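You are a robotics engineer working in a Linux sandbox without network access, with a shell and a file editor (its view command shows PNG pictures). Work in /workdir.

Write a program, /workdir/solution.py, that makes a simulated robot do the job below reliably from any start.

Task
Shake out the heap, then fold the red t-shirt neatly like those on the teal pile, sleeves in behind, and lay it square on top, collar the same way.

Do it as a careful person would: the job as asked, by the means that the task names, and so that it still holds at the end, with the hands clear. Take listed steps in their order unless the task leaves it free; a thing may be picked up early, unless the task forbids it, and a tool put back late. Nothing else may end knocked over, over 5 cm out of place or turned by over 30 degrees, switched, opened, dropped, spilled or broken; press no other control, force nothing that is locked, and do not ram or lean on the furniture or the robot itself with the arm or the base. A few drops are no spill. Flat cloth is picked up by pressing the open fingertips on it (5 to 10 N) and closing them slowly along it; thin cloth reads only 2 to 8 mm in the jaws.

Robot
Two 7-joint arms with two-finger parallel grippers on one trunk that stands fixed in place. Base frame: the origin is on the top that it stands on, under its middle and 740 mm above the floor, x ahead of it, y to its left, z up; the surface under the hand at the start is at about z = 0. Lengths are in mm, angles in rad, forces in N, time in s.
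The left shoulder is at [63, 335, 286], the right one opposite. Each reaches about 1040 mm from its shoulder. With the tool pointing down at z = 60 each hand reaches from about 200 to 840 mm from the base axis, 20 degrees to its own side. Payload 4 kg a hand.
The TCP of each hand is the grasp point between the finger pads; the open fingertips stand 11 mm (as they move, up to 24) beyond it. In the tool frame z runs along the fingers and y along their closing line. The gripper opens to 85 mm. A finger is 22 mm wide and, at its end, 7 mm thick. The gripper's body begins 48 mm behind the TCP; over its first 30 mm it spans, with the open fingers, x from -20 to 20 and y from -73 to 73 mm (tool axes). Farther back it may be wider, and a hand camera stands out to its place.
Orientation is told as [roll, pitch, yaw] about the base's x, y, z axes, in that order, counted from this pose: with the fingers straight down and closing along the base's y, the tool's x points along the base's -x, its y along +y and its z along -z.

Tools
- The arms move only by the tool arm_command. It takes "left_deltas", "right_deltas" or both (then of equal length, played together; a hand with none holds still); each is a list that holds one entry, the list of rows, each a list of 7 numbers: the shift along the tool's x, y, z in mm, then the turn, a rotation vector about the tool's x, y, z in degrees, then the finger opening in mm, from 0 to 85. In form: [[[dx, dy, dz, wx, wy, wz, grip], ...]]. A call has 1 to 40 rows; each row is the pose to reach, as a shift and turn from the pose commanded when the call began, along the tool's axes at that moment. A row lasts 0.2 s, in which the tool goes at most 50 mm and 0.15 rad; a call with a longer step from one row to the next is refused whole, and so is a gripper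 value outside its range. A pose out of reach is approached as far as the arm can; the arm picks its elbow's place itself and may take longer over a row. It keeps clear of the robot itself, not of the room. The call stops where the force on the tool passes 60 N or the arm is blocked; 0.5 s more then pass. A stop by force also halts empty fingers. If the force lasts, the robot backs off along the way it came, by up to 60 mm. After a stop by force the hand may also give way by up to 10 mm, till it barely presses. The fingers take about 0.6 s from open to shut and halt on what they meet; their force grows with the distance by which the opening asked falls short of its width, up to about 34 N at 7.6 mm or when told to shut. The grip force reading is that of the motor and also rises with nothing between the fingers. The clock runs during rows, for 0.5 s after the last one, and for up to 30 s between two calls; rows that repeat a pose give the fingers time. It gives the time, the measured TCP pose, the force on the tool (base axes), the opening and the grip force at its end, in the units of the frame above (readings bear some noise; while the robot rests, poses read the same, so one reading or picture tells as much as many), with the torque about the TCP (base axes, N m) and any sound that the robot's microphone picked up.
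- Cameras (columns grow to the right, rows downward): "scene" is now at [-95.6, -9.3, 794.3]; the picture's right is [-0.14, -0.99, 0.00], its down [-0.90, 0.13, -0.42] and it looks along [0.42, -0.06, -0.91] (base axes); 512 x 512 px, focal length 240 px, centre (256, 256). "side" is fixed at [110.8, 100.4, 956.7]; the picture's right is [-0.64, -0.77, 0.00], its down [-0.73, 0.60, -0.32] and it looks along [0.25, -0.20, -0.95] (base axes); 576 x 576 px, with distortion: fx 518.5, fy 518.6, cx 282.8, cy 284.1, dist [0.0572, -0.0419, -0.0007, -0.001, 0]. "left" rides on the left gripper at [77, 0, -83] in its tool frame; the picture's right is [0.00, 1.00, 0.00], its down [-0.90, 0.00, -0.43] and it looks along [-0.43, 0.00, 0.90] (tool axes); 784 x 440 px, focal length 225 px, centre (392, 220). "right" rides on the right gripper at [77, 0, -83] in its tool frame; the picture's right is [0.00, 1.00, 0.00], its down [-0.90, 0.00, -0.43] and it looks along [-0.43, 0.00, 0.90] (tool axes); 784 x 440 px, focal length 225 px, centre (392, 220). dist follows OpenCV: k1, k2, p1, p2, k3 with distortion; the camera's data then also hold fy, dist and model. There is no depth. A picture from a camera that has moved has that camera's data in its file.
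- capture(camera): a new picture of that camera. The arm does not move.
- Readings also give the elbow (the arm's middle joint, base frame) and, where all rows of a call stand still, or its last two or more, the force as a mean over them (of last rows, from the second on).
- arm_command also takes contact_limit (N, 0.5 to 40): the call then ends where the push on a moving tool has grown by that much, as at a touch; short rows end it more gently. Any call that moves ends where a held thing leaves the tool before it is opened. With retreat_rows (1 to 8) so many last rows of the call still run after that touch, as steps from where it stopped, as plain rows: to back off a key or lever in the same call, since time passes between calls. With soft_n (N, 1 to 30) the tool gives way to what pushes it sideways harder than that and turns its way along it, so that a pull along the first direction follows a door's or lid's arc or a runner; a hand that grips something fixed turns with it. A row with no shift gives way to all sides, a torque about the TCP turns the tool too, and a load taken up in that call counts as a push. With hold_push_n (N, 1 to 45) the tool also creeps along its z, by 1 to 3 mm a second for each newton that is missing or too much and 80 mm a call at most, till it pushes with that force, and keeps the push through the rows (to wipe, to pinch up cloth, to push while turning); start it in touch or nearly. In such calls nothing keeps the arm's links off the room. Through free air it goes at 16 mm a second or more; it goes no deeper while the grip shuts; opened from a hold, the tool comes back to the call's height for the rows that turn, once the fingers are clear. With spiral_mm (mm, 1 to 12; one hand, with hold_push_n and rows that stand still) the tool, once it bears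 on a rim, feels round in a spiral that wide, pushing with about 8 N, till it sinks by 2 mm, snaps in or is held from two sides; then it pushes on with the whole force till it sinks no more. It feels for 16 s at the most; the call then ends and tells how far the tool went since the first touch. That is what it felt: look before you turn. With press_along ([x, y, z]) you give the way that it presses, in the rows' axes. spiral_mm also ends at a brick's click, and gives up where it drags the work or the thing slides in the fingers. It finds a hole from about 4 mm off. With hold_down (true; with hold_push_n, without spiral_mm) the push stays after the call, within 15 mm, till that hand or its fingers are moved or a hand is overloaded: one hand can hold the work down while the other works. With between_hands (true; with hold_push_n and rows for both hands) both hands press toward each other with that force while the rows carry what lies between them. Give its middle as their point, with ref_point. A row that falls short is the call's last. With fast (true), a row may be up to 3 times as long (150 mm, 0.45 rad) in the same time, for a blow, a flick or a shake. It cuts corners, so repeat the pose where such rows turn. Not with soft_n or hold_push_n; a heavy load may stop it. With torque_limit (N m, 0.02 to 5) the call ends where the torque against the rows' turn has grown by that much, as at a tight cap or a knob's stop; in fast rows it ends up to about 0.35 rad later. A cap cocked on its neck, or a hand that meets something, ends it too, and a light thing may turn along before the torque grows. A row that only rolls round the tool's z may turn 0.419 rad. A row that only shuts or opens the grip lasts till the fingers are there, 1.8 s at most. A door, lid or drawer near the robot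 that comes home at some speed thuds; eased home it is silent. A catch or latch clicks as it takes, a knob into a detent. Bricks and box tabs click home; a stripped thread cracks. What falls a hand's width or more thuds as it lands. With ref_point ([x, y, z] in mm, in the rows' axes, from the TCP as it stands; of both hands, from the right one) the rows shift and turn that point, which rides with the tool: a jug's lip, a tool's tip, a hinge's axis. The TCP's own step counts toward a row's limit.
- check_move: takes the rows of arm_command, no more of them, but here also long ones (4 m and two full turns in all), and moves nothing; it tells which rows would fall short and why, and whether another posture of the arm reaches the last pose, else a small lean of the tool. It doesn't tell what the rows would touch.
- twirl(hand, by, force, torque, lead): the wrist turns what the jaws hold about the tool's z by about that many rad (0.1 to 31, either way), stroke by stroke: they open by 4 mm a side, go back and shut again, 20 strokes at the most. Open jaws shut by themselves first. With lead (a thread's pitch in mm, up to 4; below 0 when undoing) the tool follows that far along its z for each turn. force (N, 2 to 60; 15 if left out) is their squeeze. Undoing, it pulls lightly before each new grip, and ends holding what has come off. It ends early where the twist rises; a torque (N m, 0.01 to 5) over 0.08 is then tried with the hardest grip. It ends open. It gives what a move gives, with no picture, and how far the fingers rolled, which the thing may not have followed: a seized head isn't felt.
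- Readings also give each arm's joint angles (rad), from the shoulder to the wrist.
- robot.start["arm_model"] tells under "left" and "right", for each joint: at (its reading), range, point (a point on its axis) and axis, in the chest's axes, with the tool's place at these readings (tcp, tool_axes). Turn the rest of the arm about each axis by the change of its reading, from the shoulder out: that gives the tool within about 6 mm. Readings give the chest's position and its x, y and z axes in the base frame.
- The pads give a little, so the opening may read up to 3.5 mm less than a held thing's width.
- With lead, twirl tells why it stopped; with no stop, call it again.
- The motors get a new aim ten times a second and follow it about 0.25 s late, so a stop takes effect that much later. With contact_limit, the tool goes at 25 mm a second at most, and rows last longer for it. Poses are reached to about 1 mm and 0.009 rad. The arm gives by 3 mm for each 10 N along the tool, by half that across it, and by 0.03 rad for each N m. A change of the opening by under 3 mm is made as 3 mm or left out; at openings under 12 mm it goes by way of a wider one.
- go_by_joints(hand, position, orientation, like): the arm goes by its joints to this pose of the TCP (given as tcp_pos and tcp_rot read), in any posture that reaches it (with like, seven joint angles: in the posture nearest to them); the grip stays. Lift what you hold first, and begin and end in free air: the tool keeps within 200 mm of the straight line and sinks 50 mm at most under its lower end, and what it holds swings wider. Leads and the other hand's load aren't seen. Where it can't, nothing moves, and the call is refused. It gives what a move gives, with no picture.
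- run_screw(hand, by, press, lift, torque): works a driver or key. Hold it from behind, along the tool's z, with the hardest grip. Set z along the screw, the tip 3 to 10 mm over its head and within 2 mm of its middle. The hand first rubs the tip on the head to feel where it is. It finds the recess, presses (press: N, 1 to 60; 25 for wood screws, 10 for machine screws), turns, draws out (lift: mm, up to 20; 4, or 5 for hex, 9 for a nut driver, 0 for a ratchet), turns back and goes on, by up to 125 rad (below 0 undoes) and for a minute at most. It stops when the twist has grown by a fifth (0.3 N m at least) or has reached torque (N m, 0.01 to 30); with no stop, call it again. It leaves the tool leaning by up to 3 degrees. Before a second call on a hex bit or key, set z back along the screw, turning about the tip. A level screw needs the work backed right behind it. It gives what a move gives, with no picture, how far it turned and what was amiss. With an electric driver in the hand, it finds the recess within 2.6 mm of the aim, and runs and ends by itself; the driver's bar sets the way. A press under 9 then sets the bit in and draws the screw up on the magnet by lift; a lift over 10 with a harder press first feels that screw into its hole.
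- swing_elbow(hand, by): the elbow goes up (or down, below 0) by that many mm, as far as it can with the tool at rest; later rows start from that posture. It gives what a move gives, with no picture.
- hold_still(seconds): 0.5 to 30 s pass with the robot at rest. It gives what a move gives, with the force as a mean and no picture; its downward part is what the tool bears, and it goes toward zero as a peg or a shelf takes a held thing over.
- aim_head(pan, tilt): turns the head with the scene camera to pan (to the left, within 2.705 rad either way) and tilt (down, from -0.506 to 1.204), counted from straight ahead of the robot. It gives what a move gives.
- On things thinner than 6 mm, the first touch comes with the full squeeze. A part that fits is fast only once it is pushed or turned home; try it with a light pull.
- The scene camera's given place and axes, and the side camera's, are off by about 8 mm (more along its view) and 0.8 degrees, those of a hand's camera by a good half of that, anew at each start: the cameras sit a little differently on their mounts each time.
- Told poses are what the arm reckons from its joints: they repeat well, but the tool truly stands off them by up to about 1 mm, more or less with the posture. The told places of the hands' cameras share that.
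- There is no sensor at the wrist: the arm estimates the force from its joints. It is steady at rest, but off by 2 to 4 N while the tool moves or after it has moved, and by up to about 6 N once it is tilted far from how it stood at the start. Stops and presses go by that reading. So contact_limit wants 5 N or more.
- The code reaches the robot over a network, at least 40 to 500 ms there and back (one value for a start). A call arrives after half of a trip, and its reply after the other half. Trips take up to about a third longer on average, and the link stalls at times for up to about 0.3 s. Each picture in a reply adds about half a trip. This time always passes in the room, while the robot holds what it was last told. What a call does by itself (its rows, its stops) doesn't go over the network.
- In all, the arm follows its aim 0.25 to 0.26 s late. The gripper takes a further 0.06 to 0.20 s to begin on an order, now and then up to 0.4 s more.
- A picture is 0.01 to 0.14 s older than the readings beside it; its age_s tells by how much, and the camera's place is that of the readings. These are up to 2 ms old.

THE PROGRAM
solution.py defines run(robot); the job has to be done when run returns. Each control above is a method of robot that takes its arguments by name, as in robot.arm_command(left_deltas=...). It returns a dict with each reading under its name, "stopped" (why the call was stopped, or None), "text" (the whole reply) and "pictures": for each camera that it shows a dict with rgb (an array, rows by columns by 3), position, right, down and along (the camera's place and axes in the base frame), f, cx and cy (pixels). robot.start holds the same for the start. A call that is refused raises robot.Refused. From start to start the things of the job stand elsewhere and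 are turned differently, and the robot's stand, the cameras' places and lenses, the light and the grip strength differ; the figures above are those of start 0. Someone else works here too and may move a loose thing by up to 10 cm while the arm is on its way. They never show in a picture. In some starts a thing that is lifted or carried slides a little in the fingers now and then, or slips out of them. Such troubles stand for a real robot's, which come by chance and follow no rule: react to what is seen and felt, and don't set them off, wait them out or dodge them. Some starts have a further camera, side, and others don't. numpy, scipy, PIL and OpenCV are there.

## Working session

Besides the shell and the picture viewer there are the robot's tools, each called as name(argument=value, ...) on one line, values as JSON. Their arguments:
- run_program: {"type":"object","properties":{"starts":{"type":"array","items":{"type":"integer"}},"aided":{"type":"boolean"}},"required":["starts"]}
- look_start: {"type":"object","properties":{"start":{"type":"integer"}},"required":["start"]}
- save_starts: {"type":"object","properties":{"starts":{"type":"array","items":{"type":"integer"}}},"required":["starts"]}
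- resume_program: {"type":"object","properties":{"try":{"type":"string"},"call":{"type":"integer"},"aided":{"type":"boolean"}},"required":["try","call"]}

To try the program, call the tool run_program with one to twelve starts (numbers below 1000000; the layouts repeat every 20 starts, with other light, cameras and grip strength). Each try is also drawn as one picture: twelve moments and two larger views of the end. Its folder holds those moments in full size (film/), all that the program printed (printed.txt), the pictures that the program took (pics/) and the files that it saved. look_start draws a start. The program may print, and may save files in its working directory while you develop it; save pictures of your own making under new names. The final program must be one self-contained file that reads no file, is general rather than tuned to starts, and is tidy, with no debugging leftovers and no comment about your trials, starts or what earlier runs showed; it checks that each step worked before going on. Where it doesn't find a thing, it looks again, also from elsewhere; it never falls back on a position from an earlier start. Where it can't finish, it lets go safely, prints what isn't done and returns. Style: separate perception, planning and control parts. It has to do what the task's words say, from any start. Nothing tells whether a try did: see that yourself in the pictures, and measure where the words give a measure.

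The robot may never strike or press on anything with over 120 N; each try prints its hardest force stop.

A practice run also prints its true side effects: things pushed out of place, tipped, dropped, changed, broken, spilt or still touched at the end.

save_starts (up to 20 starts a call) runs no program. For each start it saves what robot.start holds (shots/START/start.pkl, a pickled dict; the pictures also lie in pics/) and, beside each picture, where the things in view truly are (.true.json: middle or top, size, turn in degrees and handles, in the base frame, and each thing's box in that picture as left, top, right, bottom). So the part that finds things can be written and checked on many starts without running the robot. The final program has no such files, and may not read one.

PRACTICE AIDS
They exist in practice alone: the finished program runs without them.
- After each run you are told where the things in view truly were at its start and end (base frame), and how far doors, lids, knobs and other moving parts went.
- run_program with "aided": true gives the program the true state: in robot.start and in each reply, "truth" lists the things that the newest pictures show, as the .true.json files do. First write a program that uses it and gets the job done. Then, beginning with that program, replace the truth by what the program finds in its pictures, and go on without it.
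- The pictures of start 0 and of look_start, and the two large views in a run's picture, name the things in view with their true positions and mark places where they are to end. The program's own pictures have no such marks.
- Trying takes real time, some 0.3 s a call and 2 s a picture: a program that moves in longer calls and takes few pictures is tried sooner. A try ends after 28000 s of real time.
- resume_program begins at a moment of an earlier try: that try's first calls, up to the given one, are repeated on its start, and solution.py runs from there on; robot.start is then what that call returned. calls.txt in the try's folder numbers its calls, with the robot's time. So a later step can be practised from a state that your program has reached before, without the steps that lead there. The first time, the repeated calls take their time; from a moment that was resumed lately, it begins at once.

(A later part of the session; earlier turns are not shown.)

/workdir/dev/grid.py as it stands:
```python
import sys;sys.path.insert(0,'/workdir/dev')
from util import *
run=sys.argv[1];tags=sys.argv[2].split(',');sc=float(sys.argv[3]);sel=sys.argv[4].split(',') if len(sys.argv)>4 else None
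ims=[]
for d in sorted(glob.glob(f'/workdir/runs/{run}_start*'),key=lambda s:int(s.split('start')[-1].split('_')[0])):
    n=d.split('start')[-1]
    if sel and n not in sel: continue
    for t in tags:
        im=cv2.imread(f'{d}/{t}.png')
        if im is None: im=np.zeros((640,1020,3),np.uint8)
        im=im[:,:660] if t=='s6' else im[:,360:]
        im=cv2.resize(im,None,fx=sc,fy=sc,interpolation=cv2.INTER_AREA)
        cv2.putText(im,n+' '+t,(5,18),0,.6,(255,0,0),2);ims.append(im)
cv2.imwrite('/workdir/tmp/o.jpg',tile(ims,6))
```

```bash
cd /workdir/dev/v4; cat c_arms.py d_gestures.py
```

```text
# ======================================================================================================================
# Planning: the arms
# ======================================================================================================================

HANDS = ('left', 'right')
SHOULDER = {'left': np.array([62., 332., 286.]), 'right': np.array([62., -332., 286.])}
UPPER_ARM, FOREARM, HAND_LENGTH, TIP, HOVER = 421., 314., 309.5, 24., 120.
CAMERA = np.array([77., 0, -83.])
PARK = {'left': np.array([470., 470., 210., .3, 0, 0]), 'right': np.array([470., -470., 210., -.3, 0, 0])}
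HAND_BALLS = np.array([(0, 0, -250, 45), (0, 0, -190, 45), (0, 0, -130, 42), (0, 0, -10, 20), (0, 35, -75, 30),
                       (0, -35, -75, 30), (77, 0, -90, 25), (55, 0, -175, 40)], float)
RADII = np.r_[[50.] * 9, [45.] * 5, HAND_BALLS[:, 3]]
SWIVELS = np.array([-1.3, -.9, -.6, -.3, 0, .3, .6, 1])
LEANS = np.array(list(itertools.product((-.6, -.45, -.3, -.2, -.1, 0, .1, .2, .3, .45, .6, .8, 1), (-.35, -.2, -.1, 0, .1, .2, .35))))
LEAN_CHANGE = 12 * ((LEANS[:, None] - LEANS) ** 2).sum(-1)

Motion = namedtuple('Motion', 'paths postures marks cost')


def stance(point, z, yaw, lean=(0, 0)):
    return np.array([point[0], point[1], z, yaw, lean[0], lean[1]], float)


def tool_pose(stances):
    flat = np.asarray(stances, float).reshape(-1, 6)
    zero = np.zeros(len(flat))
    turn = Rotation.from_rotvec(np.c_[flat[:, 5], -flat[:, 4], zero]) * Rotation.from_rotvec(np.c_[zero, zero, flat[:, 3]])
    axes = (turn.as_matrix() * [1, -1, -1]).reshape(np.shape(stances)[:-1] + (3, 3))
    return np.asarray(stances)[..., :3] - TIP * axes[..., 2], axes


def outward(hand, stances):
    return azimuth(stances[..., :2] - SHOULDER[hand][:2])


def cover(hand, elbow, wrist, tcp, axes):
    """Spheres that cover an arm, and their distance from the robot's post and from the arm's own base."""
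    shoulder, elbow, wrist = SHOULDER[hand], elbow[..., None, :], wrist[..., None, :]
    balls = np.concatenate([shoulder * [[1, 1, .3], [1, 1, .65]] + 0 * elbow,
                            shoulder + (elbow - shoulder) * np.linspace(0, 1, 7)[:, None],
                            elbow + (wrist - elbow) * np.linspace(.2, 1, 5)[:, None],
                            tcp[..., None, :] + HAND_BALLS[:, :3] @ np.swapaxes(axes, -1, -2)], -2).astype(np.float32)
    post = (norm(balls[..., :2] - [15, 0]) - RADII - 45).min(-1)
    return balls, np.minimum(post, gap(balls[..., -6:, :], balls[..., :4, :], RADII[-6:], RADII[:4]))


def arm_balls(hand, stances):
    """The spheres of an arm with its elbow straight up, and its margin to its limits in mm."""
    tcp, axes = tool_pose(stances)
    shoulder = SHOULDER[hand]
    wrist = tcp - HAND_LENGTH * axes[..., 2]
    offset = wrist - shoulder
    span = norm(offset)
    held = np.clip(span, 120, UPPER_ARM + FOREARM - 1)
    rise = (np.arctan2(offset[..., 2], norm(offset[..., :2]))
            + np.arccos((UPPER_ARM ** 2 + held ** 2 - FOREARM ** 2) / (2 * UPPER_ARM * held)))[..., None]
    elbow = shoulder + UPPER_ARM * np.concatenate([unit(offset[..., :2]) * np.cos(rise), np.sin(rise)], -1)
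    bend = np.arccos(np.clip((unit(wrist - elbow) * axes[..., 2]).sum(-1), -1, 1))
    ahead = (offset[..., :2] * unit(tcp[..., :2] - shoulder[:2])).sum(-1)
    roll = np.abs(stances[..., 3] - outward(hand, wrist))
    balls, room = cover(hand, elbow, wrist, tcp, axes)
    floor = (balls[..., -4:, 2] - RADII[-4:]).min(-1) - np.minimum(stances[..., 2], PILE_HEIGHT) + 10
    return balls, np.minimum.reduce([span - 245, 732 - span, (2.03 - bend) * 250, ahead - 100, room, floor, (3. - roll) * 100])


def gap(first, second, first_radii=RADII, second_radii=RADII):
    squares = (first ** 2).sum(-1)[..., :, None] + (second ** 2).sum(-1)[..., None, :] - 2 * first @ np.swapaxes(second, -1, -2)
    return (np.sqrt(np.abs(squares)) - (first_radii[:, None] + second_radii).astype(np.float32)).min((-1, -2))


class Chain:
    """One arm's seven joints; its methods take stacks of postures."""

    def __init__(self, hand, start):
        model, chest = start['arm_model'][hand], np.array(start['chest position'])
        self.hand, self.zero, self.limits = hand, np.array(model['at']), np.array(model['range']).T
        self.points, self.spins = np.array(model['point']) + chest, unit(np.array(model['axis']))
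        self.tcp, self.axes = model['tcp'] + chest, np.transpose(model['tool_axes'])

    def forward(self, angles):
        shape = angles.shape[:-1]
        joints = Rotation.from_rotvec((self.spins * (angles - self.zero)[..., None]).reshape(-1, 3)).as_matrix()
        turn, shift, places, ways = np.broadcast_to(np.eye(3), shape + (3, 3)), 0, [], []
        for point, spin, joint in zip(self.points, self.spins, np.moveaxis(joints.reshape(shape + (7, 3, 3)), -3, 0)):
            places.append(turn @ point + shift)
            ways.append(turn @ spin)
            turn = turn @ joint
            shift = places[-1] - turn @ point
        return turn @ self.tcp + shift, turn @ self.axes, np.stack(places, -2), np.stack(ways, -2)

    def step(self, angles, tcp, axes, free=1.):
        """The least joint motion toward a tool pose, which is how the arm itself follows its rows."""
        reached, turned, places, ways = self.forward(angles)
        error = np.c_[(tcp - reached) / 500, Rotation.from_matrix(axes @ np.swapaxes(turned, 1, 2)).as_rotvec()]
        columns = np.concatenate([np.cross(ways, reached[:, None] - places) / 500, ways], 2) * np.reshape(free, (-1, 1))
        change = (columns @ np.linalg.solve(np.swapaxes(columns, 1, 2) @ columns + 1e-5 * np.eye(6), error[..., None]))[..., 0]
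        return angles + change * np.minimum(1, .35 / (np.abs(change).max(1, keepdims=True) + 1e-9))

    def postures(self, goal, swivels=SWIVELS):
        """Elbow-up postures that reach a stance, one for each angle of the third joint."""
        tcp, axes = tool_pose(goal)
        angles = np.tile([outward(self.hand, goal) * self.spins[0, 2], .6, 0, 1.4, 0, 1.1, 0], (len(swivels), 1))
        home = self.forward(angles[0])[1]
        roll = goal[3] - outward(self.hand, goal) - wrap(azimuth(home[:, 0]) - outward(self.hand, goal))
        angles[:, 6] = roll * self.spins[6] @ self.axes[:, 2] * -1
        for share in np.clip(np.arange(-5, 13) / 8, 0, 1):
            angles[:, 2] = share * np.asarray(swivels)
            angles = self.step(angles, tcp, axes, np.arange(7) != 2)
        return angles

    def track(self, angles, path):
        trace = []
        for tcp, axes in zip(*tool_pose(path)):
            angles = self.step(self.step(angles, tcp, axes), tcp, axes)
            trace.append(angles)
        return np.stack(trace, 1)

    def body(self, angles):
        tcp, axes, places, _ = self.forward(angles)
        balls, room = cover(self.hand, places[..., 3, :], places[..., 5, :], tcp, axes)
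        slack = np.minimum(angles - self.limits[0], self.limits[1] - angles).min(-1)
        return balls, np.minimum(room, 250 * slack), tcp


class LeanChoice:
    """The ways in which one hand may lean off a path, with the cheapest smooth choice among them."""

    def __init__(self, hand, path, firmness, pinching):
        radial = heading(outward(hand, path))[:, None]
        self.options = np.repeat(path[:, None], len(LEANS), 1)
        self.options[..., 4:] += radial * LEANS[:, :1] + across(radial) * LEANS[:, 1:]
        self.balls, self.margins = arm_balls(hand, self.options)
        self.effort = firmness[:, None] * (LEANS ** 2).sum(1)
        if pinching:
            sideways = np.abs(self.options[0, :, 4:] @ across(heading(path[0, 3])))
            self.effort[0] += 150 * sideways ** 2
            self.margins[0] = np.minimum(self.margins[0], 200 * np.minimum(.36 - sideways, .7 - norm(self.options[0, :, 4:])))

    def choose(self, obstacle=None):
        margins = self.margins if obstacle is None else np.minimum(self.margins, gap(self.balls, obstacle[:, None]))
        costs = self.effort + (np.maximum(40 - margins, 0) / 12) ** 2 + np.maximum(12 - margins, 0)
        total, steps = costs[0], []
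        for cost in costs[1:]:
            through = total + LEAN_CHANGE
            steps.append(through.argmin(1))
            total = through.min(1) + cost
        picks = [total.argmin()]
        for step in steps[::-1]:
            picks.append(step[picks[-1]])
        chosen = (np.arange(len(costs)), picks[::-1])
        self.path, self.body = self.options[chosen], self.balls[chosen]
        self.cost, self.margin = total.min(), margins[chosen].min()
        return self


def lean_to_reach(hand, stances):
    return LeanChoice(hand, stances, np.ones(len(stances)), False).choose().path


def densify(paths, step=45., with_marks=False):
    counts = 1
    for path in paths.values():
        change = np.diff(path, axis=0)
        length = np.maximum(norm(np.diff(tool_pose(path)[0], axis=0)), norm(change[:, :3]))
        counts = np.maximum(counts, np.ceil(np.maximum(length, norm(change[:, 3:]) * 335) / step).astype(int))
    times = np.concatenate([[0]] + [leg + np.arange(1, n + 1) / n for leg, n in enumerate(counts)])
    rows = {hand: np.stack([np.interp(times, np.arange(len(path)), column) for column in path.T], 1)
            for hand, path in paths.items()}
    return (rows, np.r_[0, np.cumsum(counts)]) if with_marks else rows


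def choose_postures(chains, paths):
    """The first postures that leave the arms most room along their paths, and that room in mm."""
    paths = densify({hand: paths.get(hand, PARK[hand] + 0 * next(iter(paths.values()))) for hand in HANDS}, 60)
    firsts, bodies, margins = [], [], []
    for hand, path in paths.items():
        trace = chains[hand].track(chains[hand].postures(path[0], SWIVELS if np.ptp(path, axis=0).any() else [0.]), path)
        balls, room, tcp = chains[hand].body(trace)
        firsts.append(trace[:, 0])
        bodies.append(balls)
        margins.append(np.where(norm(tcp - tool_pose(path)[0]) < 3, room, -50).min(1))
    between = gap(bodies[0][:, None], bodies[1]).min(-1)
    room = np.minimum(np.minimum(margins[0][:, None], margins[1]), between)
    score = np.minimum(room, 45) + .2 * np.minimum(between, 70) - 2 * (firsts[0][:, 2:3] ** 2 + firsts[1][:, 2] ** 2)
    pair = np.unravel_index(score.argmax(), score.shape)
    return {hand: first[pick] for hand, first, pick in zip(HANDS, firsts, pair)}, room[pair]


def assign_hands(chains, tracks):
    """Gives each track a hand, a way round, a lean and an elbow; the paths begin and end at hovering height."""
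    rows, marks = densify(dict(enumerate(np.array(tracks, float))), 100, True)
    firmness = np.where(rows[0][:, 2] < 90, 8., 3.)
    choices = {}
    for hand, (index, path) in itertools.product(HANDS, rows.items()):
        roll = path[:, 3] - outward(hand, path)
        middle = np.floor((roll.max() + roll.min()) / 2 / PI)
        choices[hand, index] = [LeanChoice(hand, path - [0, 0, 0, PI * flips, 0, 0], firmness, True).choose()
                                for flips in (middle, middle + 1) if np.abs(roll - PI * flips).max() < 3.1]
    teams = [(sum(arm.cost for arm in team), order, team)
             for order in itertools.permutations(HANDS, len(rows))
             for team in itertools.product(*(choices[hand, index] for index, hand in enumerate(order)))]
    best = Motion(None, None, None, np.inf)
    for bound, order, team in sorted(teams, key=lambda item: item[0]):
        if bound >= best.cost:
            break
        for arm in team:
            arm.choose()
        if len(team) == 2 and gap(team[0].body, team[1].body).min() < 40:
            for turn in (0, 1, 0, 1):
                team[turn].choose(team[1 - turn].body)
        cost = sum(arm.cost + .05 * np.abs(arm.path[:, 3] - outward(hand, arm.path)).max() for hand, arm in zip(order, team))
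        if cost < min(best.cost, 400):
            paths = {hand: np.vstack([hover(arm.path[0]), arm.path, hover(arm.path[-1])]) for hand, arm in zip(order, team)}
            postures, margin = choose_postures(chains, paths)
            cost += (max(30 - margin, 0) / 4) ** 2
            if margin > -5 and cost < best.cost:
                best = Motion(paths, postures, marks + 1, cost)
    return best


def hover(spot):
    return np.r_[spot[:2], max(spot[2] + 60, HOVER), spot[3:]]


def plan_travel(chains, now, goals):
    """The order in which the arms go from their postures to the goals, by way of their parking places if need be."""
    left, right = (('left', 'goal'),), (('right', 'goal'),)
    park_left, park_right = (('left', 'park'),), (('right', 'park'),)
    places = {hand: {'goal': goals[hand], 'park': (PARK[hand], chains[hand].postures(PARK[hand], [0.])[0])} for hand in HANDS}
    options = []
    for stages in (left + right, right + left, park_right + left + right, park_left + right + left,
                   park_left + park_right + left + right, park_right + park_left + right + left):
        at, moves, margin = dict(now), [], 30.
        for hand, name in stages:
            goal, angles = places[hand][name]
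            if np.abs(angles - at[hand]).max() > .05:
                other = HANDS[hand == 'left']
                gaps = gap(chains[hand].body(np.linspace(at[hand], angles, 16))[0], chains[other].body(at[other])[0])
                if gaps.min() < min(gaps[0], gaps[-1]) - 3:
                    margin = min(margin, gaps.min())
                moves.append((hand, goal, angles))
                at[hand] = angles
        options.append((margin - 3 * len(moves), moves))
    return [moves for _, moves in sorted(options, key=lambda option: -option[0])]


def viewpoint(centre, height):
    """The hand and the stance that best put a hand's camera at a height above a point."""
    options = {}
    for hand in HANDS:
        yaw = outward(hand, centre)
        goal = stance(centre, 0, yaw, .2 * heading(yaw))
        tcp, axes = tool_pose(goal)
        goal[:3] += np.r_[centre, height] - tcp - axes @ CAMERA
        options[hand] = LeanChoice(hand, goal[None], np.full(1, 5.), False).choose()
    hand = min(HANDS, key=lambda name: options[name].cost + norm(centre - SHOULDER[name][:2]) / 1e3)
    return hand, options[hand].path[0]


# ======================================================================================================================
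# Planning: the gestures
# ======================================================================================================================

SPOTS = np.array(list(itertools.product(np.arange(200., 660., 20.), np.arange(-400., 420., 20.), np.radians(np.arange(0, 360, 15)))))
ROBOT_FEET = np.array([(35., 0.), (60., 330.), (60., -330.)])
SLIDE_PROFILE = np.array([(0, 56), (25, 70), (70, 102), (130, 127), (190, 112), (250, 85), (330, 70)], float)
FOLD_LOSS = 8.

Gesture = namedtuple('Gesture', 'name tracks centre angle opening thickness shake_at cost', defaults=(35., 7., None, 0.))
Plan = namedtuple('Plan', 'gesture motion cost')


< truncated lines 273-292 >
...s)])


def slide_route(start, end):
    """The frames that a bundle's leading edge passes, so that the rest trails straight when it reaches the pile."""
    aside, along = local(end, start[:2])
    if along > -SLIDE_PROFILE[-1, 0] and abs(aside) < 40 - along / 3:
        return np.array([start, np.r_[end[:2], start[2] + wrap(end[2] - start[2])]])
    pivot, gate = place(start, (0, -70)), place(end, (0, -320))
    way = start[2] + wrap(azimuth(gate - pivot) - start[2])
    last, run = way + wrap(end[2] - way), heading(way) * min(70, norm(gate - pivot) / 2.2)
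    leaving = [shifted(np.r_[pivot + run * share, start[2] + (way - start[2]) * share], (0, 80)) for share in (.33, .66, 1)]
    arriving = [shifted(np.r_[gate - run * (1 - share), way + (last - way) * share], (0, 75)) for share in (0, .5, 1)]
    return np.array([start, *leaving, *arriving, np.r_[end[:2], last]])


def strain(hand, points):
    """A rough cost of pinching at points with a hand."""
    reach, other = norm(points - SHOULDER[hand][:2]), norm(points - SHOULDER[hand][:2] * [1, -1])
    excess = np.maximum([(290 - reach) / 20, (reach - 680) / 25, (200 - norm(points)) / 15, (200 - other) / 15], 0)
    return ((reach - 470) / 180) ** 2 + (excess ** 2).sum(0)


def pair_strain(*pairs):
    """A rough cost of taking two pinches through several pairs of points."""
    def cost(left, right):
        return strain('left', left) + strain('right', right) + (np.maximum(right[..., 1] - left[..., 1] - 40, 0) / 40) ** 2
    return np.minimum(*(sum(cost(pair[..., first, :], pair[..., 1 - first, :]) for pair in pairs) for first in (0, 1)))


def rectangle(half_width, first, last):
    return np.array([(half_width, first), (half_width, last), (-half_width, last), (-half_width, first)], float)


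def model_sheet(frame, corners):
    return Sheet(place(frame, even_steps(np.vstack([corners, corners[:1]]), CELL)), frame)


class Planner:
    """Chooses where to pinch the shirt and where to lay it."""

    def __init__(self, chains, table, pile):
        self.chains, self.table, self.pile = chains, table, pile

    def room(self, points):
        feet = norm(points[..., None, :] - ROBOT_FEET).min(-1) - 70
        return np.minimum.reduce([-self.table.distance(points), self.pile.distance(points), feet])

    def crowding(self, points, margin=25.):
        return ((np.maximum(margin - self.room(points), 0) / 4) ** 2).mean(-1)

    def ground(self, points):
        return np.where(self.pile.distance(points) < 0, PILE_HEIGHT, 0.)

    def spots(self, footprint, grips, goals, later_pairs, count):
        """The best frames for laying cloth with a footprint, unlike one another, each with a rough cost."""
        frames = SPOTS[self.room(SPOTS[:, :2]) > 40] - 0.
        middle = (footprint.min(0) + footprint.max(0)) / 2
        frames[:, :2] = place(frames, -middle)
        rim = even_steps(np.vstack([footprint, footprint[:1]]), 50)
        costs = self.crowding(place(frames[:, None], np.vstack([rim, (rim[::3] + middle) / 2])))
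        costs += pair_strain(place(frames[:, None], goals), *grips)
        costs += sum(pair_strain(place(frames[:, None], pair)) for pair in later_pairs)
        centres, found = place(frames, middle), []
        for _ in range(count):
            best = costs.argmin()
            found.append((costs[best], frames[best]))
            costs[(norm(centres - centres[best]) < 110) & (np.abs(wrap(frames[:, 2] - frames[best, 2])) < .5)] = np.inf
        return found

    def plan(self, gesture):
        tracks = gesture.tracks.copy()
        grips = tracks[:, 0, :2]
        if (self.table.distance(grips) > -12).any() or (np.abs(self.pile.distance(grips)) < 28).any():
            return Plan(gesture, None, np.inf)
        tracks[:, 0, 2] = self.ground(grips)
        withdrawn = tracks[:, -1:].copy()
        withdrawn[..., :3] -= 40 * tool_pose(withdrawn)[1][..., 2]
        motion = assign_hands(self.chains, np.concatenate([tracks, withdrawn], 1))
        return Plan(gesture, motion, motion.cost + gesture.cost)

    def cheapest(self, gestures, sequel=lambda gesture: ()):
        """The plan for the gesture that costs least together with the steps that are to follow it, or None."""
        best, least = None, np.inf
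        for gesture in sorted(gestures, key=lambda option: option.cost):
            if gesture.cost + 3 >= least:
                break
            plan = self.plan(gesture)
            total = plan.cost
            for options in sequel(gesture):
                if total < least:
                    later = self.cheapest(options)
                    total += min(later.cost, 500) if later else 500
            if total < least:
                best, least = plan, total
        return best

    def drawings(self, grip, yaw):
        """Lifting the shirt by one point, shaking it and laying it down at its full length."""
        line = np.array([(0, -250), (0, 250)], float)
        for cost, frame in self.spots(rectangle(60, -260, 270), (), line, (), 6):
            top = place(frame, (0, -200))
            track = [stance(grip, 0, yaw), stance(grip + (top - grip) * .25, 200, yaw)]
            track += [stance(place(frame, (0, along)), z, yaw) for along, z in ((-200, 510), (-160, 450), (30, 190), (200, 45), (260, 14))]
            yield Gesture('draw', np.array([track]), frame[:2], frame[2], shake_at=2, cost=cost)

    def layings(self, name, grips, angle, yaws, hang, faces=(1,), spread=185., lead=.6):
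        """Lifting the shirt by two points, shaking it and laying it down, with the other face up where a face is -1."""
        half = norm(grips[0] - grips[1]) / 2 + 2
        footprint = np.array([(max(half + 20, spread), -30), (spread, hang), (-spread, hang), (-max(half + 20, spread), -30)])
        later = np.array([[(130, hang - 30), (-130, hang - 30)], [(0, 20), (0, hang - 20)]])
        for face in faces:
            goals = np.array([(face * half, 0), (-face * half, 0)])
            for cost, frame in self.spots(footprint, (grips,), goals, later, 8 // len(faces)):
                turn = wrap(frame[2] + PI * (face < 0) - angle)
                tracks = carry(grips, place(frame, goals), turn, heading(frame[2]), hang, yaws, heading(angle) * lead, 10, .5)
                yield Gesture(name, tracks, place(frame, (0, hang / 2)), frame[2], shake_at=4, cost=cost)

    def by_ends(self, shape, inset):
        grips, yaws = map(np.array, zip(*(shape.step_inside(tip, inset) for tip in shape.ends())))
        return self.layings('stretch', grips, azimuth(grips[0] - grips[1]) - PI / 2, yaws, 290, (1, -1), 120, 0)

    def by_corners(self, shape, inset):
        """By the corner that lies farthest from the line between its ends, and by the end that is its neighbour."""
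        ends, corners = shape.ends(), shape.corners()
        apex = corners[np.abs((corners - ends[0]) @ across(ends[1] - ends[0])).argmax()]
        grips = np.array([shape.step_inside(tip, inset)[0] for tip in (apex, ends[np.abs(norm(ends - apex) - 330).argmin()])])
        if across(grips[1] - grips[0]) @ (shape.centre - grips[0]) < 0:
            grips = grips[::-1]
        angle = azimuth(across(grips[1] - grips[0]))
        return self.layings('corners', grips, angle, [angle + PI / 2] * 2, 440)

    def by_shoulders(self, shape, collar, inset):
        sheet = Sheet(shape.outline, collar)
        grips = np.array([(a, sheet.top(a) + inset - 2) for a in SIDES * 128])
        if grips[:, 1].max() > 110 or min(sheet.rim[:, 0].max(), -sheet.rim[:, 0].min()) < 140:
            return []
        return self.layings('spread', place(collar, grips), collar[2], collar[2] - SIDES * .35, 440 - grips[:, 1].mean())

    def by_hem(self, shape, hem, inset):
        sheet = Sheet(shape.outline, hem)
        grips = place(hem, [(a, sheet.top(a) + inset - 2) for a in (side * (sheet.side(side, 20, 70) - 24) for side in SIDES)])
        name, face = ('turn', -1) if shape.emblem is None else ('hem', 1)
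        return self.layings(name, grips, hem[2], [hem[2] + PI / 2] * 2, 425, (face,))

    def opening_moves(self, shape, history, inset):
        """The kinds of gesture that may open the shirt further, the most promising first."""
        names = [None, None] + [gesture.name for gesture in history]
        share, collar, hem = shape.area / SHIRT_AREA, shape.collar(), shape.hem()
        if names[-1] == 'draw' and norm(np.subtract(*shape.ends())) > 340:
            yield self.by_ends(shape, inset)
        if share > .45 and 'draw' in names[-7:]:
            if hem is not None and (names[-1] == 'spread' or (share > .8 and shape.emblem is None)):
                yield self.by_hem(shape, hem, inset)
            if collar is not None and names[-2:] != ['spread'] * 2:
                yield self.by_shoulders(shape, collar, inset)
            if hem is not None and names[-1] not in ('hem', 'turn'):
                yield self.by_hem(shape, hem, inset)
            if names[-3:].count('corners') < 2:
                yield self.by_corners(shape, inset)
        tips = shape.corners()
        if names[-1] == 'draw':
            tips = tips[np.argsort(-norm(tips - history[-1].tracks[0, -1, :2]))]
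        elif collar is not None:
            yield self.drawings(place(collar, (0, 14 + inset)), collar[2] + PI / 2)
        for tip in tips:
            yield self.drawings(*shape.step_inside(tip, inset + 4))

    def open_further(self, shape, history, misses):
        fallback = None
        for gestures in self.opening_moves(shape, history, 16 + 6 * misses):
            plan = self.cheapest(gestures)
            if plan and plan.motion.cost < (25 if plan.gesture.name == 'draw' else 150):
                return plan
            fallback = min(filter(None, (fallback, plan)), key=lambda option: option.cost, default=None)
        return fallback

    def fold_first_side(self, sheet):
        """Lifts the shirt along one side's fold and lays it down on its face, so that this side falls on its back."""
        half, length, gestures, sequels = FOLDED_WIDTH / 2, sheet.length, [], {}
        for side in SIDES:
            a = side * (half + FOLD_LOSS)
            points = np.array([(a, sheet.top(a) + 22), (a, sheet.bottom(a) - 20)])
            grips, goals = place(sheet.frame, points), points * [-1, 1] + [(0, -2), (0, 2)]
            footprint = np.array([(-half, 0), (-half, length), (158, length), (158, 195), (205, 190), (240, 110), (140, 35)]) * [side, 1]
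            later = np.array([[(225, 125), (143, length - 20)], [(70, 35), (-70, 35)], [(70, length - 25), (-70, length - 25)]]) * [side, 1]
            for cost, frame in self.spots(footprint, (grips,), goals, later, 10):
                tracks = carry(grips, place(frame, goals), wrap(frame[2] - sheet.angle), side * across(heading(frame[2])), 345,
                               [sheet.angle] * 2, -side * across(heading(sheet.angle)) * .1, 30, .6)
                gestures.append(Gesture('first side', tracks, place(frame, (side * 60, length / 2)), frame[2], cost=cost))
                sequels[id(gestures[-1])] = (frame, footprint)
        return self.cheapest(gestures, lambda gesture: self.later_steps(*sequels[id(gesture)]))

    def later_steps(self, frame, footprint):
        strip = model_sheet(frame, rectangle(FOLDED_WIDTH / 2, 0, SHIRT_LENGTH - 10))
        yield self.slides(model_sheet(shifted(frame, (0, SHIRT_LENGTH), PI), rectangle(FOLDED_WIDTH / 2, 0, FOLDED_LENGTH)))
        yield self.second_side_folds(model_sheet(frame, footprint))
        yield self.cross_folds(strip)

    def second_side_folds(self, sheet):
        """Turns the sleeve and the hem's corner of the other side over onto the back."""
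        side, angle = sheet.wider_side(), sheet.angle
        sleeve = sheet.rim[(sheet.rim[:, 1] > 60) & (sheet.rim[:, 1] < 215)] * [side, 1]
        upper = sleeve[(sleeve @ [1, -.3]).argmax()]
        cuff = sleeve[sleeve[:, 0] > upper[0] - 65]
        along = unit(cuff[(cuff @ [1, 1.2]).argmax()] - upper + [0, 1])
        corner = sheet.side(side, -70, -20) - 14
        grips = np.array([upper + along * 24 + across(along) * 10, (corner, sheet.bottom(side * (corner - 11)) - 18)])
        folds = FOLDED_WIDTH + FOLD_LOSS - np.array([sheet.side(-side, 100, 160), sheet.side(-side, -80, -25)])
        goals = np.c_[2 * folds - grips[:, 0] + [22, 8], grips[:, 1]]
        tracks = turn_over(place(sheet.frame, grips * [side, 1]), place(sheet.frame, goals * [side, 1]),
                           [angle + side * .5, angle], [20, 12], .75, .6)
        return [Gesture('second side', tracks, sheet.centre, angle, opening=28.)]

    def cross_folds(self, sheet):
        """Turns the collar half over onto the hem half."""
        offsets = SIDES * (sheet.width(45, 80) / 2 - 21)
        grips = np.array([(a, sheet.top(a) + 19) for a in offsets + sheet.middle(45, 80)])
        goals = np.c_[grips[:, 0] - sheet.middle(45, 110) + sheet.middle(-90, -25), 2 * FOLDED_LENGTH + 2 - grips[:, 1]]
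        tracks = turn_over(place(sheet.frame, grips), place(sheet.frame, goals), [sheet.angle + PI / 2] * 2, [28, 28], .8, .5)
        return [Gesture('cross fold', tracks, place(sheet.frame, (0, sheet.length * .76)), sheet.angle + PI, 40., 8.)]

    def slides(self, sheet):
        """Draws the bundle by one long edge over the table and up onto the pile."""
        for side in SIDES:
            points = np.array([(side * (sheet.edge(side, level - 12, level + 12).max() - 10), level) for level in (66, sheet.length - 28)])
            grips, middle = place(sheet.frame, points), points.mean(0)
            start = shifted(sheet.frame, middle, side * PI / 2)
            route = slide_route(start, shifted(self.pile.frame, middle - [side * 7, sheet.length / 2], side * PI / 2))
            remaining = np.r_[0, np.cumsum(norm(np.diff(route[::-1, :2], axis=0)))]
            marks = np.unique(np.r_[remaining, SLIDE_PROFILE[SLIDE_PROFILE[:, 0] < min(remaining[-1] - 10, 200), 0]])[::-1]
            frames = np.stack([np.interp(marks, remaining, column) for column in route[::-1].T], 1)
            heights = np.interp(marks, *SLIDE_PROFILE.T)
            heights[0] = self.ground(start[:2]) + 42
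            tracks = np.array([[stance(place(frame, grip), z, frame[2] - side * PI / 2, -.1 * heading(frame[2]) * (z > 0))
                                for frame, z in zip([start, *frames], [0, *heights])] for grip in local(start, grips)])
            swept = place(frames[marks > 240, None], rectangle(sheet.length / 2, -160, -20)).reshape(-1, 2)
            cost = (self.crowding(swept, 5) if len(swept) else 0) + 4 * np.abs(np.diff(frames[:, 2])).sum() ** 2
            yield Gesture('stack', tracks, self.pile.frame[:2], self.pile.frame[2], 45., 14., cost=cost)

    def fold_second_side(self, sheet):
        return self.cheapest(self.second_side_folds(sheet))

    def fold_across(self, sheet):
        return self.cheapest(self.cross_folds(sheet))

    def stack(self, sheet):
        return self.cheapest(self.slides(sheet))
```

```bash
cd /workdir/dev/v4; cat e_control.py f_task.py
```

```text
# ======================================================================================================================
# Control
# ======================================================================================================================

DOWN = np.diag([-1., 1., -1.])
UP = np.array([0, 0, 1., 0, 0, 0])
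PINCH_FORCE, LEAST_THICKNESS = 7., .6


class Arms:
    """Moves the arms, and raises Trouble where a move or a pinch fails."""

    def __init__(self, robot):
        self.robot, self.state = robot, robot.start
        self.chains = {hand: Chain(hand, robot.start) for hand in HANDS}
        self.opening = {hand: min(85., self.state[hand + '_grip_width']) for hand in HANDS}
        self.at = {hand: self.measured_stance(hand) for hand in HANDS}

    def measured(self, hand):
        turn = Rotation.from_euler('xyz', self.state[hand + '_tcp_rot']).as_matrix()
        return np.array(self.state[hand + '_tcp_pos'], float), turn @ DOWN

    def measured_stance(self, hand):
        tcp, axes = self.measured(hand)
        fingers = axes[:, 2]
        lean = unit(fingers[:2]) * np.arccos(np.clip(-fingers[2], -1, 1))
        yaw = azimuth(Rotation.from_rotvec([-lean[1], lean[0], 0]).apply(axes[:, 0]))
        tip = tcp + TIP * fingers
        return np.r_[tip, outward(hand, tip) + wrap(yaw - outward(hand, tip)), lean]

    def halt(self, hands):
        self.at.update({hand: self.measured_stance(hand) for hand in hands})
        raise Trouble(self.state['stopped'] or 'a hand fell short of its aim')

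    def go_by_joints(self, hand, goal, angles):
        tcp, axes = tool_pose(goal)
        self.state = self.robot.go_by_joints(hand=hand, position=tcp.tolist(), like=angles.tolist(),
                                             orientation=Rotation.from_matrix(axes @ DOWN).as_euler('xyz').tolist())
        self.at[hand] = goal.copy()
        if self.state['stopped'] or norm(self.measured(hand)[0] - tcp) > 15:
            self.halt([hand])

    def travel(self, goals, postures=None):
        """Takes the named hands to their stances through free air and parks the others."""
        goals = {**PARK, **goals}
        postures = postures or {hand: self.chains[hand].postures(goals[hand], [0.])[0] for hand in HANDS}
        for attempt in range(6):
            now = {hand: np.array(self.state[hand + '_joint angles']) for hand in HANDS}
            try:
                for move in plan_travel(self.chains, now, {hand: (goals[hand], postures[hand]) for hand in HANDS})[attempt]:
                    self.go_by_joints(*move)
                return
            except self.robot.Refused:
                continue
        raise Trouble('the arms found no clear way')

    def send(self, rows, opening=None, **options):
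        """Plays rows of stances, in as many calls as it takes."""
        count = len(next(iter(rows.values())))
        openings = {hand: np.broadcast_to(self.opening[hand] if opening is None else opening, count) for hand in rows}
        for first in range(0, count, 40):
            part, deltas = slice(first, first + 40), {}
            for hand, path in rows.items():
                (tcp, axes), (base, base_axes) = tool_pose(path[part]), tool_pose(self.at[hand])
                turns = np.degrees(Rotation.from_matrix(base_axes.T @ axes).as_rotvec())
                deltas[hand + '_deltas'] = [np.c_[(tcp - base) @ base_axes, turns, openings[hand][part]].tolist()]
            try:
                self.state = self.robot.arm_command(**deltas, **options)
            except self.robot.Refused as refusal:
                raise Trouble(str(refusal))
            astray = bool(self.state['stopped']) or 'out of reach' in self.state['text']
            for hand, path in rows.items():
                self.at[hand], self.opening[hand] = path[part][-1].copy(), float(openings[hand][part][-1])
                (tcp, axes), (aim, aim_axes) = self.measured(hand), tool_pose(self.at[hand])
                if 'hold_push_n' in options:
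                    self.at[hand][:3] += aim_axes[:, 2] * ((tcp - aim) @ aim_axes[:, 2] + 2)
                elif norm(tcp - aim) > 15 or Rotation.from_matrix(axes.T @ aim_axes).magnitude() > .1:
                    astray = True
                elif norm(np.array(self.state[hand + '_wrist_force'])) < 4:
                    self.at[hand][:3] += (tcp - aim) / 2
            if astray:
                self.halt(rows)

    def follow(self, paths, step=45., **options):
        rows = densify({hand: np.vstack([self.at[hand], path]) for hand, path in paths.items()}, step)
        self.send({hand: path[1:] for hand, path in rows.items()}, **options)

    def stay(self, hands, openings, **options):
        self.send({hand: np.array([self.at[hand]] * len(openings)) for hand in hands}, openings, **options)

    def check_hold(self, hands):
        if any(self.state[hand + '_grip_width'] < LEAST_THICKNESS for hand in hands):
            raise Trouble('the fingers hold no cloth')

    def pinch(self, spots, opening, thickness):
        """Presses the open fingertips on the cloth and closes them along it."""
        self.follow({hand: [spot + thickness * UP] for hand, spot in spots.items()}, 30, opening=opening)
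        self.stay(spots, [opening] * 2, hold_push_n=PINCH_FORCE)
        self.stay(spots, [opening, 0], hold_push_n=PINCH_FORCE)
        self.send({hand: self.at[hand] + np.outer([4, 5, 6], UP) for hand in spots})
        self.check_hold(spots)

    def perform(self, plan):
        gesture, (paths, postures, marks, _) = plan.gesture, plan.motion
        pause, last = marks[gesture.shake_at or 0], marks[-2]
        self.travel({hand: path[0] for hand, path in paths.items()}, postures)
        self.pinch({hand: path[1] for hand, path in paths.items()}, gesture.opening, gesture.thickness)
        if gesture.shake_at:
            self.follow({hand: path[2:pause + 1] for hand, path in paths.items()})
            swing = np.r_[unit(sum(path[last, :2] - path[pause, :2] for path in paths.values())), 0, 0, 0, 0]
            self.send({hand: path[pause] + np.outer([60, -10, 60, -10, 60, 0, 0], swing) for hand, path in paths.items()}, fast=True)
            self.check_hold(paths)
        self.follow({hand: path[pause + 1:last + 1] for hand, path in paths.items()})
        self.send({hand: path[last] + np.outer([0, 0, .3, 1], path[-2] - path[last]) for hand, path in paths.items()},
                  max(32., gesture.opening - 4))
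        self.follow({hand: path[-1:] for hand, path in paths.items()})

    def let_go(self, ground):
        """Lowers what the hands hold, opens them and lifts them clear."""
        def lower(hand):
            now = self.at[hand]
            if self.opening[hand] == 0 and self.state[hand + '_grip_width'] > LEAST_THICKNESS and now[2] > ground(now[:2]) + 45:
                return lean_to_reach(hand, stance(now, ground(now[:2]) + 40, now[3])[None])
            return now[None]

        for step in (lambda: self.follow({hand: lower(hand) for hand in HANDS}),
                     lambda: self.stay(HANDS, [40] * 3),
                     lambda: self.follow({hand: [self.at[hand] + max(0, 150 - self.at[hand][2]) * UP] for hand in HANDS})):
            try:
                step()
            except Trouble:
                continue

    def photograph(self, centre, height):
        """A picture from a hand's camera straight above a point."""
        hand, goal = viewpoint(centre, height)
        self.travel({hand: goal})
        self.stay([hand], [85] * 2)
        return self.robot.capture(camera=hand)['pictures'][hand]


# ======================================================================================================================
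# The job
# ======================================================================================================================

ROUNDS, SHAKES, ATTEMPTS = 4, 14, 3
LOOKOUTS = np.array([(400., 0.), (380., 330.), (380., -330.)])
ALIGNMENT = 20.


class Job:
    def __init__(self, robot):
        self.robot, self.arms = robot, Arms(robot)
        self.table = self.planner = self.shirt = None
        self.undone = 'the shirt and the pile have not been found'

    def look_for(self, thing, centre, height, level):
        """Looks from above, and again from elsewhere, till all of a thing is seen: (its shape, the view)."""
        lookouts, found = list(LOOKOUTS), None
        for attempt in range(6):
            if centre is None and not lookouts:
                break
            centre = lookouts.pop(0) if centre is None else centre
            try:
                view = View(self.arms.photograph(centre, min(height + 50 * attempt, 560)), level, self.table)
            except Trouble:
                self.arms.let_go(lambda point: PILE_HEIGHT)
                centre = None
                continue
            shape = thing(view)
            if shape:
                found = shape, view
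                if attempt > 2 or not shape.cut_off and norm(shape.centre - centre) < 100:
                    break
            centre = shape and shape.centre
        if not found:
            raise Trouble(f'the {thing.__name__} is nowhere to be seen')
        return found

    def look_at_shirt(self, centre, height=510., level=4.):
        self.shirt, view = self.look_for(View.shirt, centre, height, level)
        return view

    def look_at_pile(self, centre):
        shape, view = self.look_for(View.pile, centre, 380., 30.)
        return as_pile(shape), shape.centre

    def survey(self):
        """Finds the table, the pile and the heap."""
        picture = self.robot.start['pictures']['scene']
        scene = View(picture, 0.)
        self.table = find_table(scene)
        if self.table.size.min() < 600:
            self.arms.travel({})
            self.robot.aim_head(pan=0, tilt=1.1)
            picture = self.robot.capture(camera='scene')['pictures']['scene']
            scene = View(picture, 0.)
            self.table = find_table(scene)
        glimpse = View(picture, 20., self.table)
        heap, teal = glimpse.shirt(), glimpse.pile()
        centre = teal and teal.centre
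        for offset in ((0, 0), (60, 0), (0, -60 * np.sign(centre[1] if teal else 1))):
            pile, centre = self.look_at_pile(centre if centre is None else centre + offset)
            if pile:
                break
        else:
            raise Trouble('the collar of the pile cannot be made out')
        self.table = find_table(scene, self.look_at_shirt(heap and heap.centre))
        self.planner = Planner(self.arms.chains, self.table, pile)

    def attempt(self, plan):
        """Carries out a plan, and lets go if it fails."""
        if plan is None:
            raise Trouble('the hands cannot reach the shirt')
        try:
            self.arms.perform(plan)
            return True
        except Trouble:
            self.arms.let_go(self.planner.ground)
            return False

    def shake_out(self):
        self.undone = 'the shirt is not shaken out, folded or laid on the pile'
        history, misses = [], 0
        for _ in range(SHAKES):
            plan = self.planner.open_further(self.shirt, history, misses)
            done = self.attempt(plan)
            self.look_at_shirt(plan.gesture.centre if done else self.shirt.centre)
            misses = 0 if done else misses + 1
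            if done or misses > 2:
                history, misses = history + [plan.gesture], 0
            sheet = as_flat(self.shirt)
            if sheet and plan.gesture.name != 'turn':
                return sheet
        raise Trouble('the shirt does not lie flat')

    def fold(self, sheet, planning, before, after, height=510., level=4.):
        """Makes one fold and checks it; tries again as long as the shirt lies as it did before."""
        for _ in range(ATTEMPTS):
            plan = planning(sheet)
            done = self.attempt(plan)
            self.look_at_shirt(plan.gesture.centre if done else sheet.centre, height, level)
            folded = after(self.shirt, plan.gesture.angle)
            if folded:
                return folded
            sheet = before(self.shirt, sheet.angle)
            if not sheet:
                break
        raise Trouble('a fold did not come out neat')

    def stack(self, bundle):
        self.undone = 'the folded shirt does not lie square on the pile'
        for _ in range(ATTEMPTS):
            if self.planner.pile.distance(self.shirt.outline).min() > 0:
                self.planner.pile = self.look_at_pile(self.planner.pile.frame[:2])[0] or self.planner.pile
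            pile = self.planner.pile
            if self.attempt(self.planner.stack(bundle)):
                self.look_at_shirt(pile.frame[:2], 440., PILE_HEIGHT + 15)
                bundle = as_bundle(self.shirt, pile.frame[2])
                if bundle and misalignment(bundle, pile) < ALIGNMENT:
                    return
            else:
                self.look_at_shirt(bundle.centre, 400., 15.)
                bundle = as_bundle(self.shirt, bundle.angle)
            if not bundle:
                break
        raise Trouble('the shirt did not stay neat and square')

    def fold_and_stack(self):
        sheet = self.shake_out()
        self.undone = 'the shirt is not folded neatly or laid on the pile'
        sheet = self.fold(sheet, self.planner.fold_first_side, as_flat, as_half)
        sheet = self.fold(sheet, self.planner.fold_second_side, as_half, as_strip)
        self.stack(self.fold(sheet, self.planner.fold_across, as_strip, as_bundle, 400., 15.))

    def carry_out(self):
        self.survey()
        for remaining in reversed(range(ROUNDS)):
            try:
                return self.fold_and_stack()
            except Trouble:
                if not remaining:
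                    raise


def run(robot):
    job = Job(robot)
    try:
        job.carry_out()
        print('The red t-shirt lies folded on the pile.')
    except Trouble as trouble:
        job.arms.let_go(lambda point: PILE_HEIGHT)
        print(f'Not done: {job.undone} ({trouble}).')
```

```bash
cd /workdir/dev/v4; sed -n 1,45p d_gestures.py; echo ------; cat ../v3/mock.py; echo ------; cat ../v3/grid.py; echo -----; cat ../util.py
```

```text
# ======================================================================================================================
# Planning: the gestures
# ======================================================================================================================

SPOTS = np.array(list(itertools.product(np.arange(200., 660., 20.), np.arange(-400., 420., 20.), np.radians(np.arange(0, 360, 15)))))
ROBOT_FEET = np.array([(35., 0.), (60., 330.), (60., -330.)])
SLIDE_PROFILE = np.array([(0, 56), (25, 70), (70, 102), (130, 127), (190, 112), (250, 85), (330, 70)], float)
FOLD_LOSS = 8.

Gesture = namedtuple('Gesture', 'name tracks centre angle opening thickness shake_at cost', defaults=(35., 7., None, 0.))
Plan = namedtuple('Plan', 'gesture motion cost')


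def carry(grips, goals, turn, trail, hang, yaws, lead, drag, end_lean):
    """Tracks that lift cloth till it hangs free and lay it down again, so that it trails from the goals."""
    start, end = grips.mean(0), goals.mean(0)
    lifted, above = start + lead * hang / 2, end + trail * (hang + drag)
    steps = [(start, 0, 0, 0), (start + (lifted - start) * .3, .4 * hang, 0, 0), (lifted, .9 * hang, .15, 0),
             ((lifted + above) / 2, hang + 20, .6, 0), (above, hang + 20, 1, 0),
             (end + trail * (.85 * hang + .7 * drag), .82 * hang, 1, 0),
             (end + trail * (.5 * hang + .4 * drag), .4 * hang + 5, 1, .4),
             (end + trail * .18 * hang, .06 * hang + 14, 1, 1), (end, 14, 1, 1)]
    firsts, lasts = local(np.r_[start, 0], grips), local(np.r_[end, turn], goals)
    return np.array([[stance(place((*middle, turn * share), first + (last - first) * share), z, yaw + turn * share,
                             trail * end_lean * lean) for middle, z, share, lean in steps]
                     for first, last, yaw in zip(firsts, lasts, yaws)])


def turn_over(grips, goals, yaws, end_heights, rise, end_lean):
    """Tracks that turn a part of the cloth over like a page."""
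    return np.array([[stance(grip + way * (1 - np.cos(phase)) / 2, (rise * norm(way) / 2 + 8) * np.sin(phase) + z * phase / PI,
                             yaw, -unit(way) * end_lean * phase / PI) for phase in np.linspace(0, PI, 9)]
                     for grip, way, yaw, z in zip(grips, goals - grips, yaws, end_heights)])


def slide_route(start, end):
    """The frames that a bundle's leading edge passes, so that the rest trails straight when it reaches the pile."""
    aside, along = local(end, start[:2])
    if along > -SLIDE_PROFILE[-1, 0] and abs(aside) < 40 - along / 3:
        return np.array([start, np.r_[end[:2], start[2] + wrap(end[2] - start[2])]])
    pivot, gate = place(start, (0, -70)), place(end, (0, -320))
    way = start[2] + wrap(azimuth(gate - pivot) - start[2])
    last, run = way + wrap(end[2] - way), heading(way) * min(70, norm(gate - pivot) / 2.2)
    leaving = [shifted(np.r_[pivot + run * share, start[2] + (way - start[2]) * share], (0, 80)) for share in (.33, .66, 1)]
    arriving = [shifted(np.r_[gate - run * (1 - share), way + (last - way) * share], (0, 75)) for share in (0, .5, 1)]
------
import sys,os,pickle,glob,json,numpy as np
sys.path[:0]=['/workdir/dev','/workdir']
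n=sys.argv[1];os.makedirs(f'/workdir/tmp/m_start{n}',exist_ok=True);os.chdir(f'/workdir/tmp/m_start{n}')
from util import *
from scipy.spatial.transform import Rotation as Rot
R0=np.diag([-1.,1,-1])
def ori(r=0,p=0,y=0): return Rot.from_euler('xyz',[r,p,y]).as_matrix()@R0
def rpy(R): return [float(a) for a in Rot.from_matrix(R@R0).as_euler('xyz')]
class M:
    Refused=Exception
    def __init__(s):
        s.start=pickle.load(open(f'/workdir/shots/{int(n)%20}/start.pkl','rb'));s.st=dict(s.start);s._n=1;s.st['text']='';s.st['stopped']=None
        s.start['truth']=json.load(open('/workdir/shots/4/pics/000_scene.true.json'))['things'];s.k=0
    def aim_head(s,**k): return s.st
    def go_by_joints(s,hand,position,orientation,like):
        s.st[hand+'_tcp_pos']=position;s.st[hand+'_tcp_rot']=orientation;s.st[hand+'_joint angles']=like;return s.st
    def arm_command(s,**k):
        for h in('left','right'):
            if h+'_deltas' in k:
                r=np.array(k[h+'_deltas'][0]);d=np.diff(np.vstack([np.zeros(7),r]),axis=0);Rr=Rot.from_rotvec(np.radians(np.vstack([np.zeros(3),r[:,3:6]])))
                f=3 if k.get('fast') else 1
                assert np.linalg.norm(d[:,:3],axis=1).max()<=50*f and (Rr[:-1].inv()*Rr[1:]).magnitude().max()<=.15*f,(d,)
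                Q=ori(*s.st[h+'_tcp_rot']);s.st[h+'_tcp_pos']=(s.st[h+'_tcp_pos']+Q@r[-1,:3]).tolist();s.st[h+'_tcp_rot']=rpy(Q@Rr[-1].as_matrix())
        return s.st
    def capture(s,camera):
        if camera=='left': camera='right'
        import fit0
        t=[t for t in s.start['truth'] if 'neck' in t][0]
        p=load(sorted(glob.glob(f'/workdir/runs/008_start5/pics/*_{camera}.png'))[1 if camera!='left' else 0]);t['neck']=[451,-151,0]
        if camera!='scene':
            s.k+=1
            if s.k>3:
                im=np.full((370,470,3),200,np.uint8);cv2.fillPoly(im,[fit0.px(fit0.place((440,-245,np.pi/2),fit0.OUT)).astype(np.int32)],(200,70,60));im[180:190,260:280]=(240,200,40);t['neck']=[440,-220,0]
                p=dict(rgb=im,position=np.array([370,0,1004.]),right=np.array([0,-1.,0]),down=np.array([-1.,0,0]),along=np.array([0,0,-1.]),f=500,cx=235,cy=185)
        return {'pictures':{camera:p,'left':p},'truth':s.start['truth']}
import solution
solution.run(M())
------
import sys;sys.path.insert(0,'/workdir/dev')
from util import *
run=sys.argv[1];sc=float(sys.argv[2]);n=int(sys.argv[3]);sel=sys.argv[4].split(',') if len(sys.argv)>4 and sys.argv[4]!='-' else None
first=int(sys.argv[5]) if len(sys.argv)>5 else 1
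ims=[]
for d in sorted(glob.glob(f'/workdir/runs/{run}_start*'),key=lambda s:int(s.split('start')[-1].split('_')[0])):
    k=d.split('start')[-1]
    if sel and k not in sel: continue
    for t in range(first,60):
        if not os.path.exists(f'{d}/s{t}.png'): break
        im=cv2.resize(cv2.imread(f'{d}/s{t}.png'),None,fx=sc,fy=sc,interpolation=cv2.INTER_AREA)
        cv2.putText(im,'%s.%d'%(k,t),(5,18),0,.6,(255,0,0),2);ims.append(im)
cv2.imwrite('/workdir/tmp/o.jpg',tile(ims,n),[cv2.IMWRITE_JPEG_QUALITY,85])
-----
import pickle,numpy as np,cv2,json,glob,os
def project(p,P):
    d=np.asarray(P,float)-np.asarray(p['position'])
    x=d@np.asarray(p['right']);y=d@np.asarray(p['down']);z=d@np.asarray(p['along'])
    z=np.where(z>1e-6,z,np.nan)
    x=x/z;y=y/z
    if 'dist' in p:
        k1,k2,p1,p2,k3=p['dist'];r2=x*x+y*y;k=1+k1*r2+k2*r2*r2+k3*r2**3
        x,y=x*k+2*p1*x*y+p2*(r2+2*x*x),y*k+p1*(r2+2*y*y)+2*p2*x*y
    return np.stack([x*p['f']+p['cx'],y*p.get('fy',p['f'])+p['cy']],-1)
def ortho(p,x0,x1,y0,y1,res,z=0):
    xs=np.arange(x1,x0,-res);ys=np.arange(y1,y0,-res)
    X,Y=np.meshgrid(xs,ys,indexing='ij')
    uv=np.nan_to_num(project(p,np.stack([X,Y,np.full_like(X,z,dtype=float)],-1)),nan=-10).astype(np.float32)
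    return cv2.remap(p['rgb'],uv[...,0]-.5,uv[...,1]-.5,cv2.INTER_CUBIC)
def load(f):
    p=json.load(open(f[:-4]+'.json'));p['rgb']=cv2.imread(f)[:,:,::-1].copy()
    for k in('position','right','down','along'):p[k]=np.array(p[k])
    return p
def tile(ims,n):
    h=max(i.shape[0] for i in ims);w=max(i.shape[1] for i in ims)
    ims=[cv2.copyMakeBorder(i,0,h-i.shape[0],0,w-i.shape[1],0) for i in ims]
    while len(ims)%n: ims.append(ims[0]*0)
    return np.vstack([np.hstack(ims[r:r+n]) for r in range(0,len(ims),n)])
```

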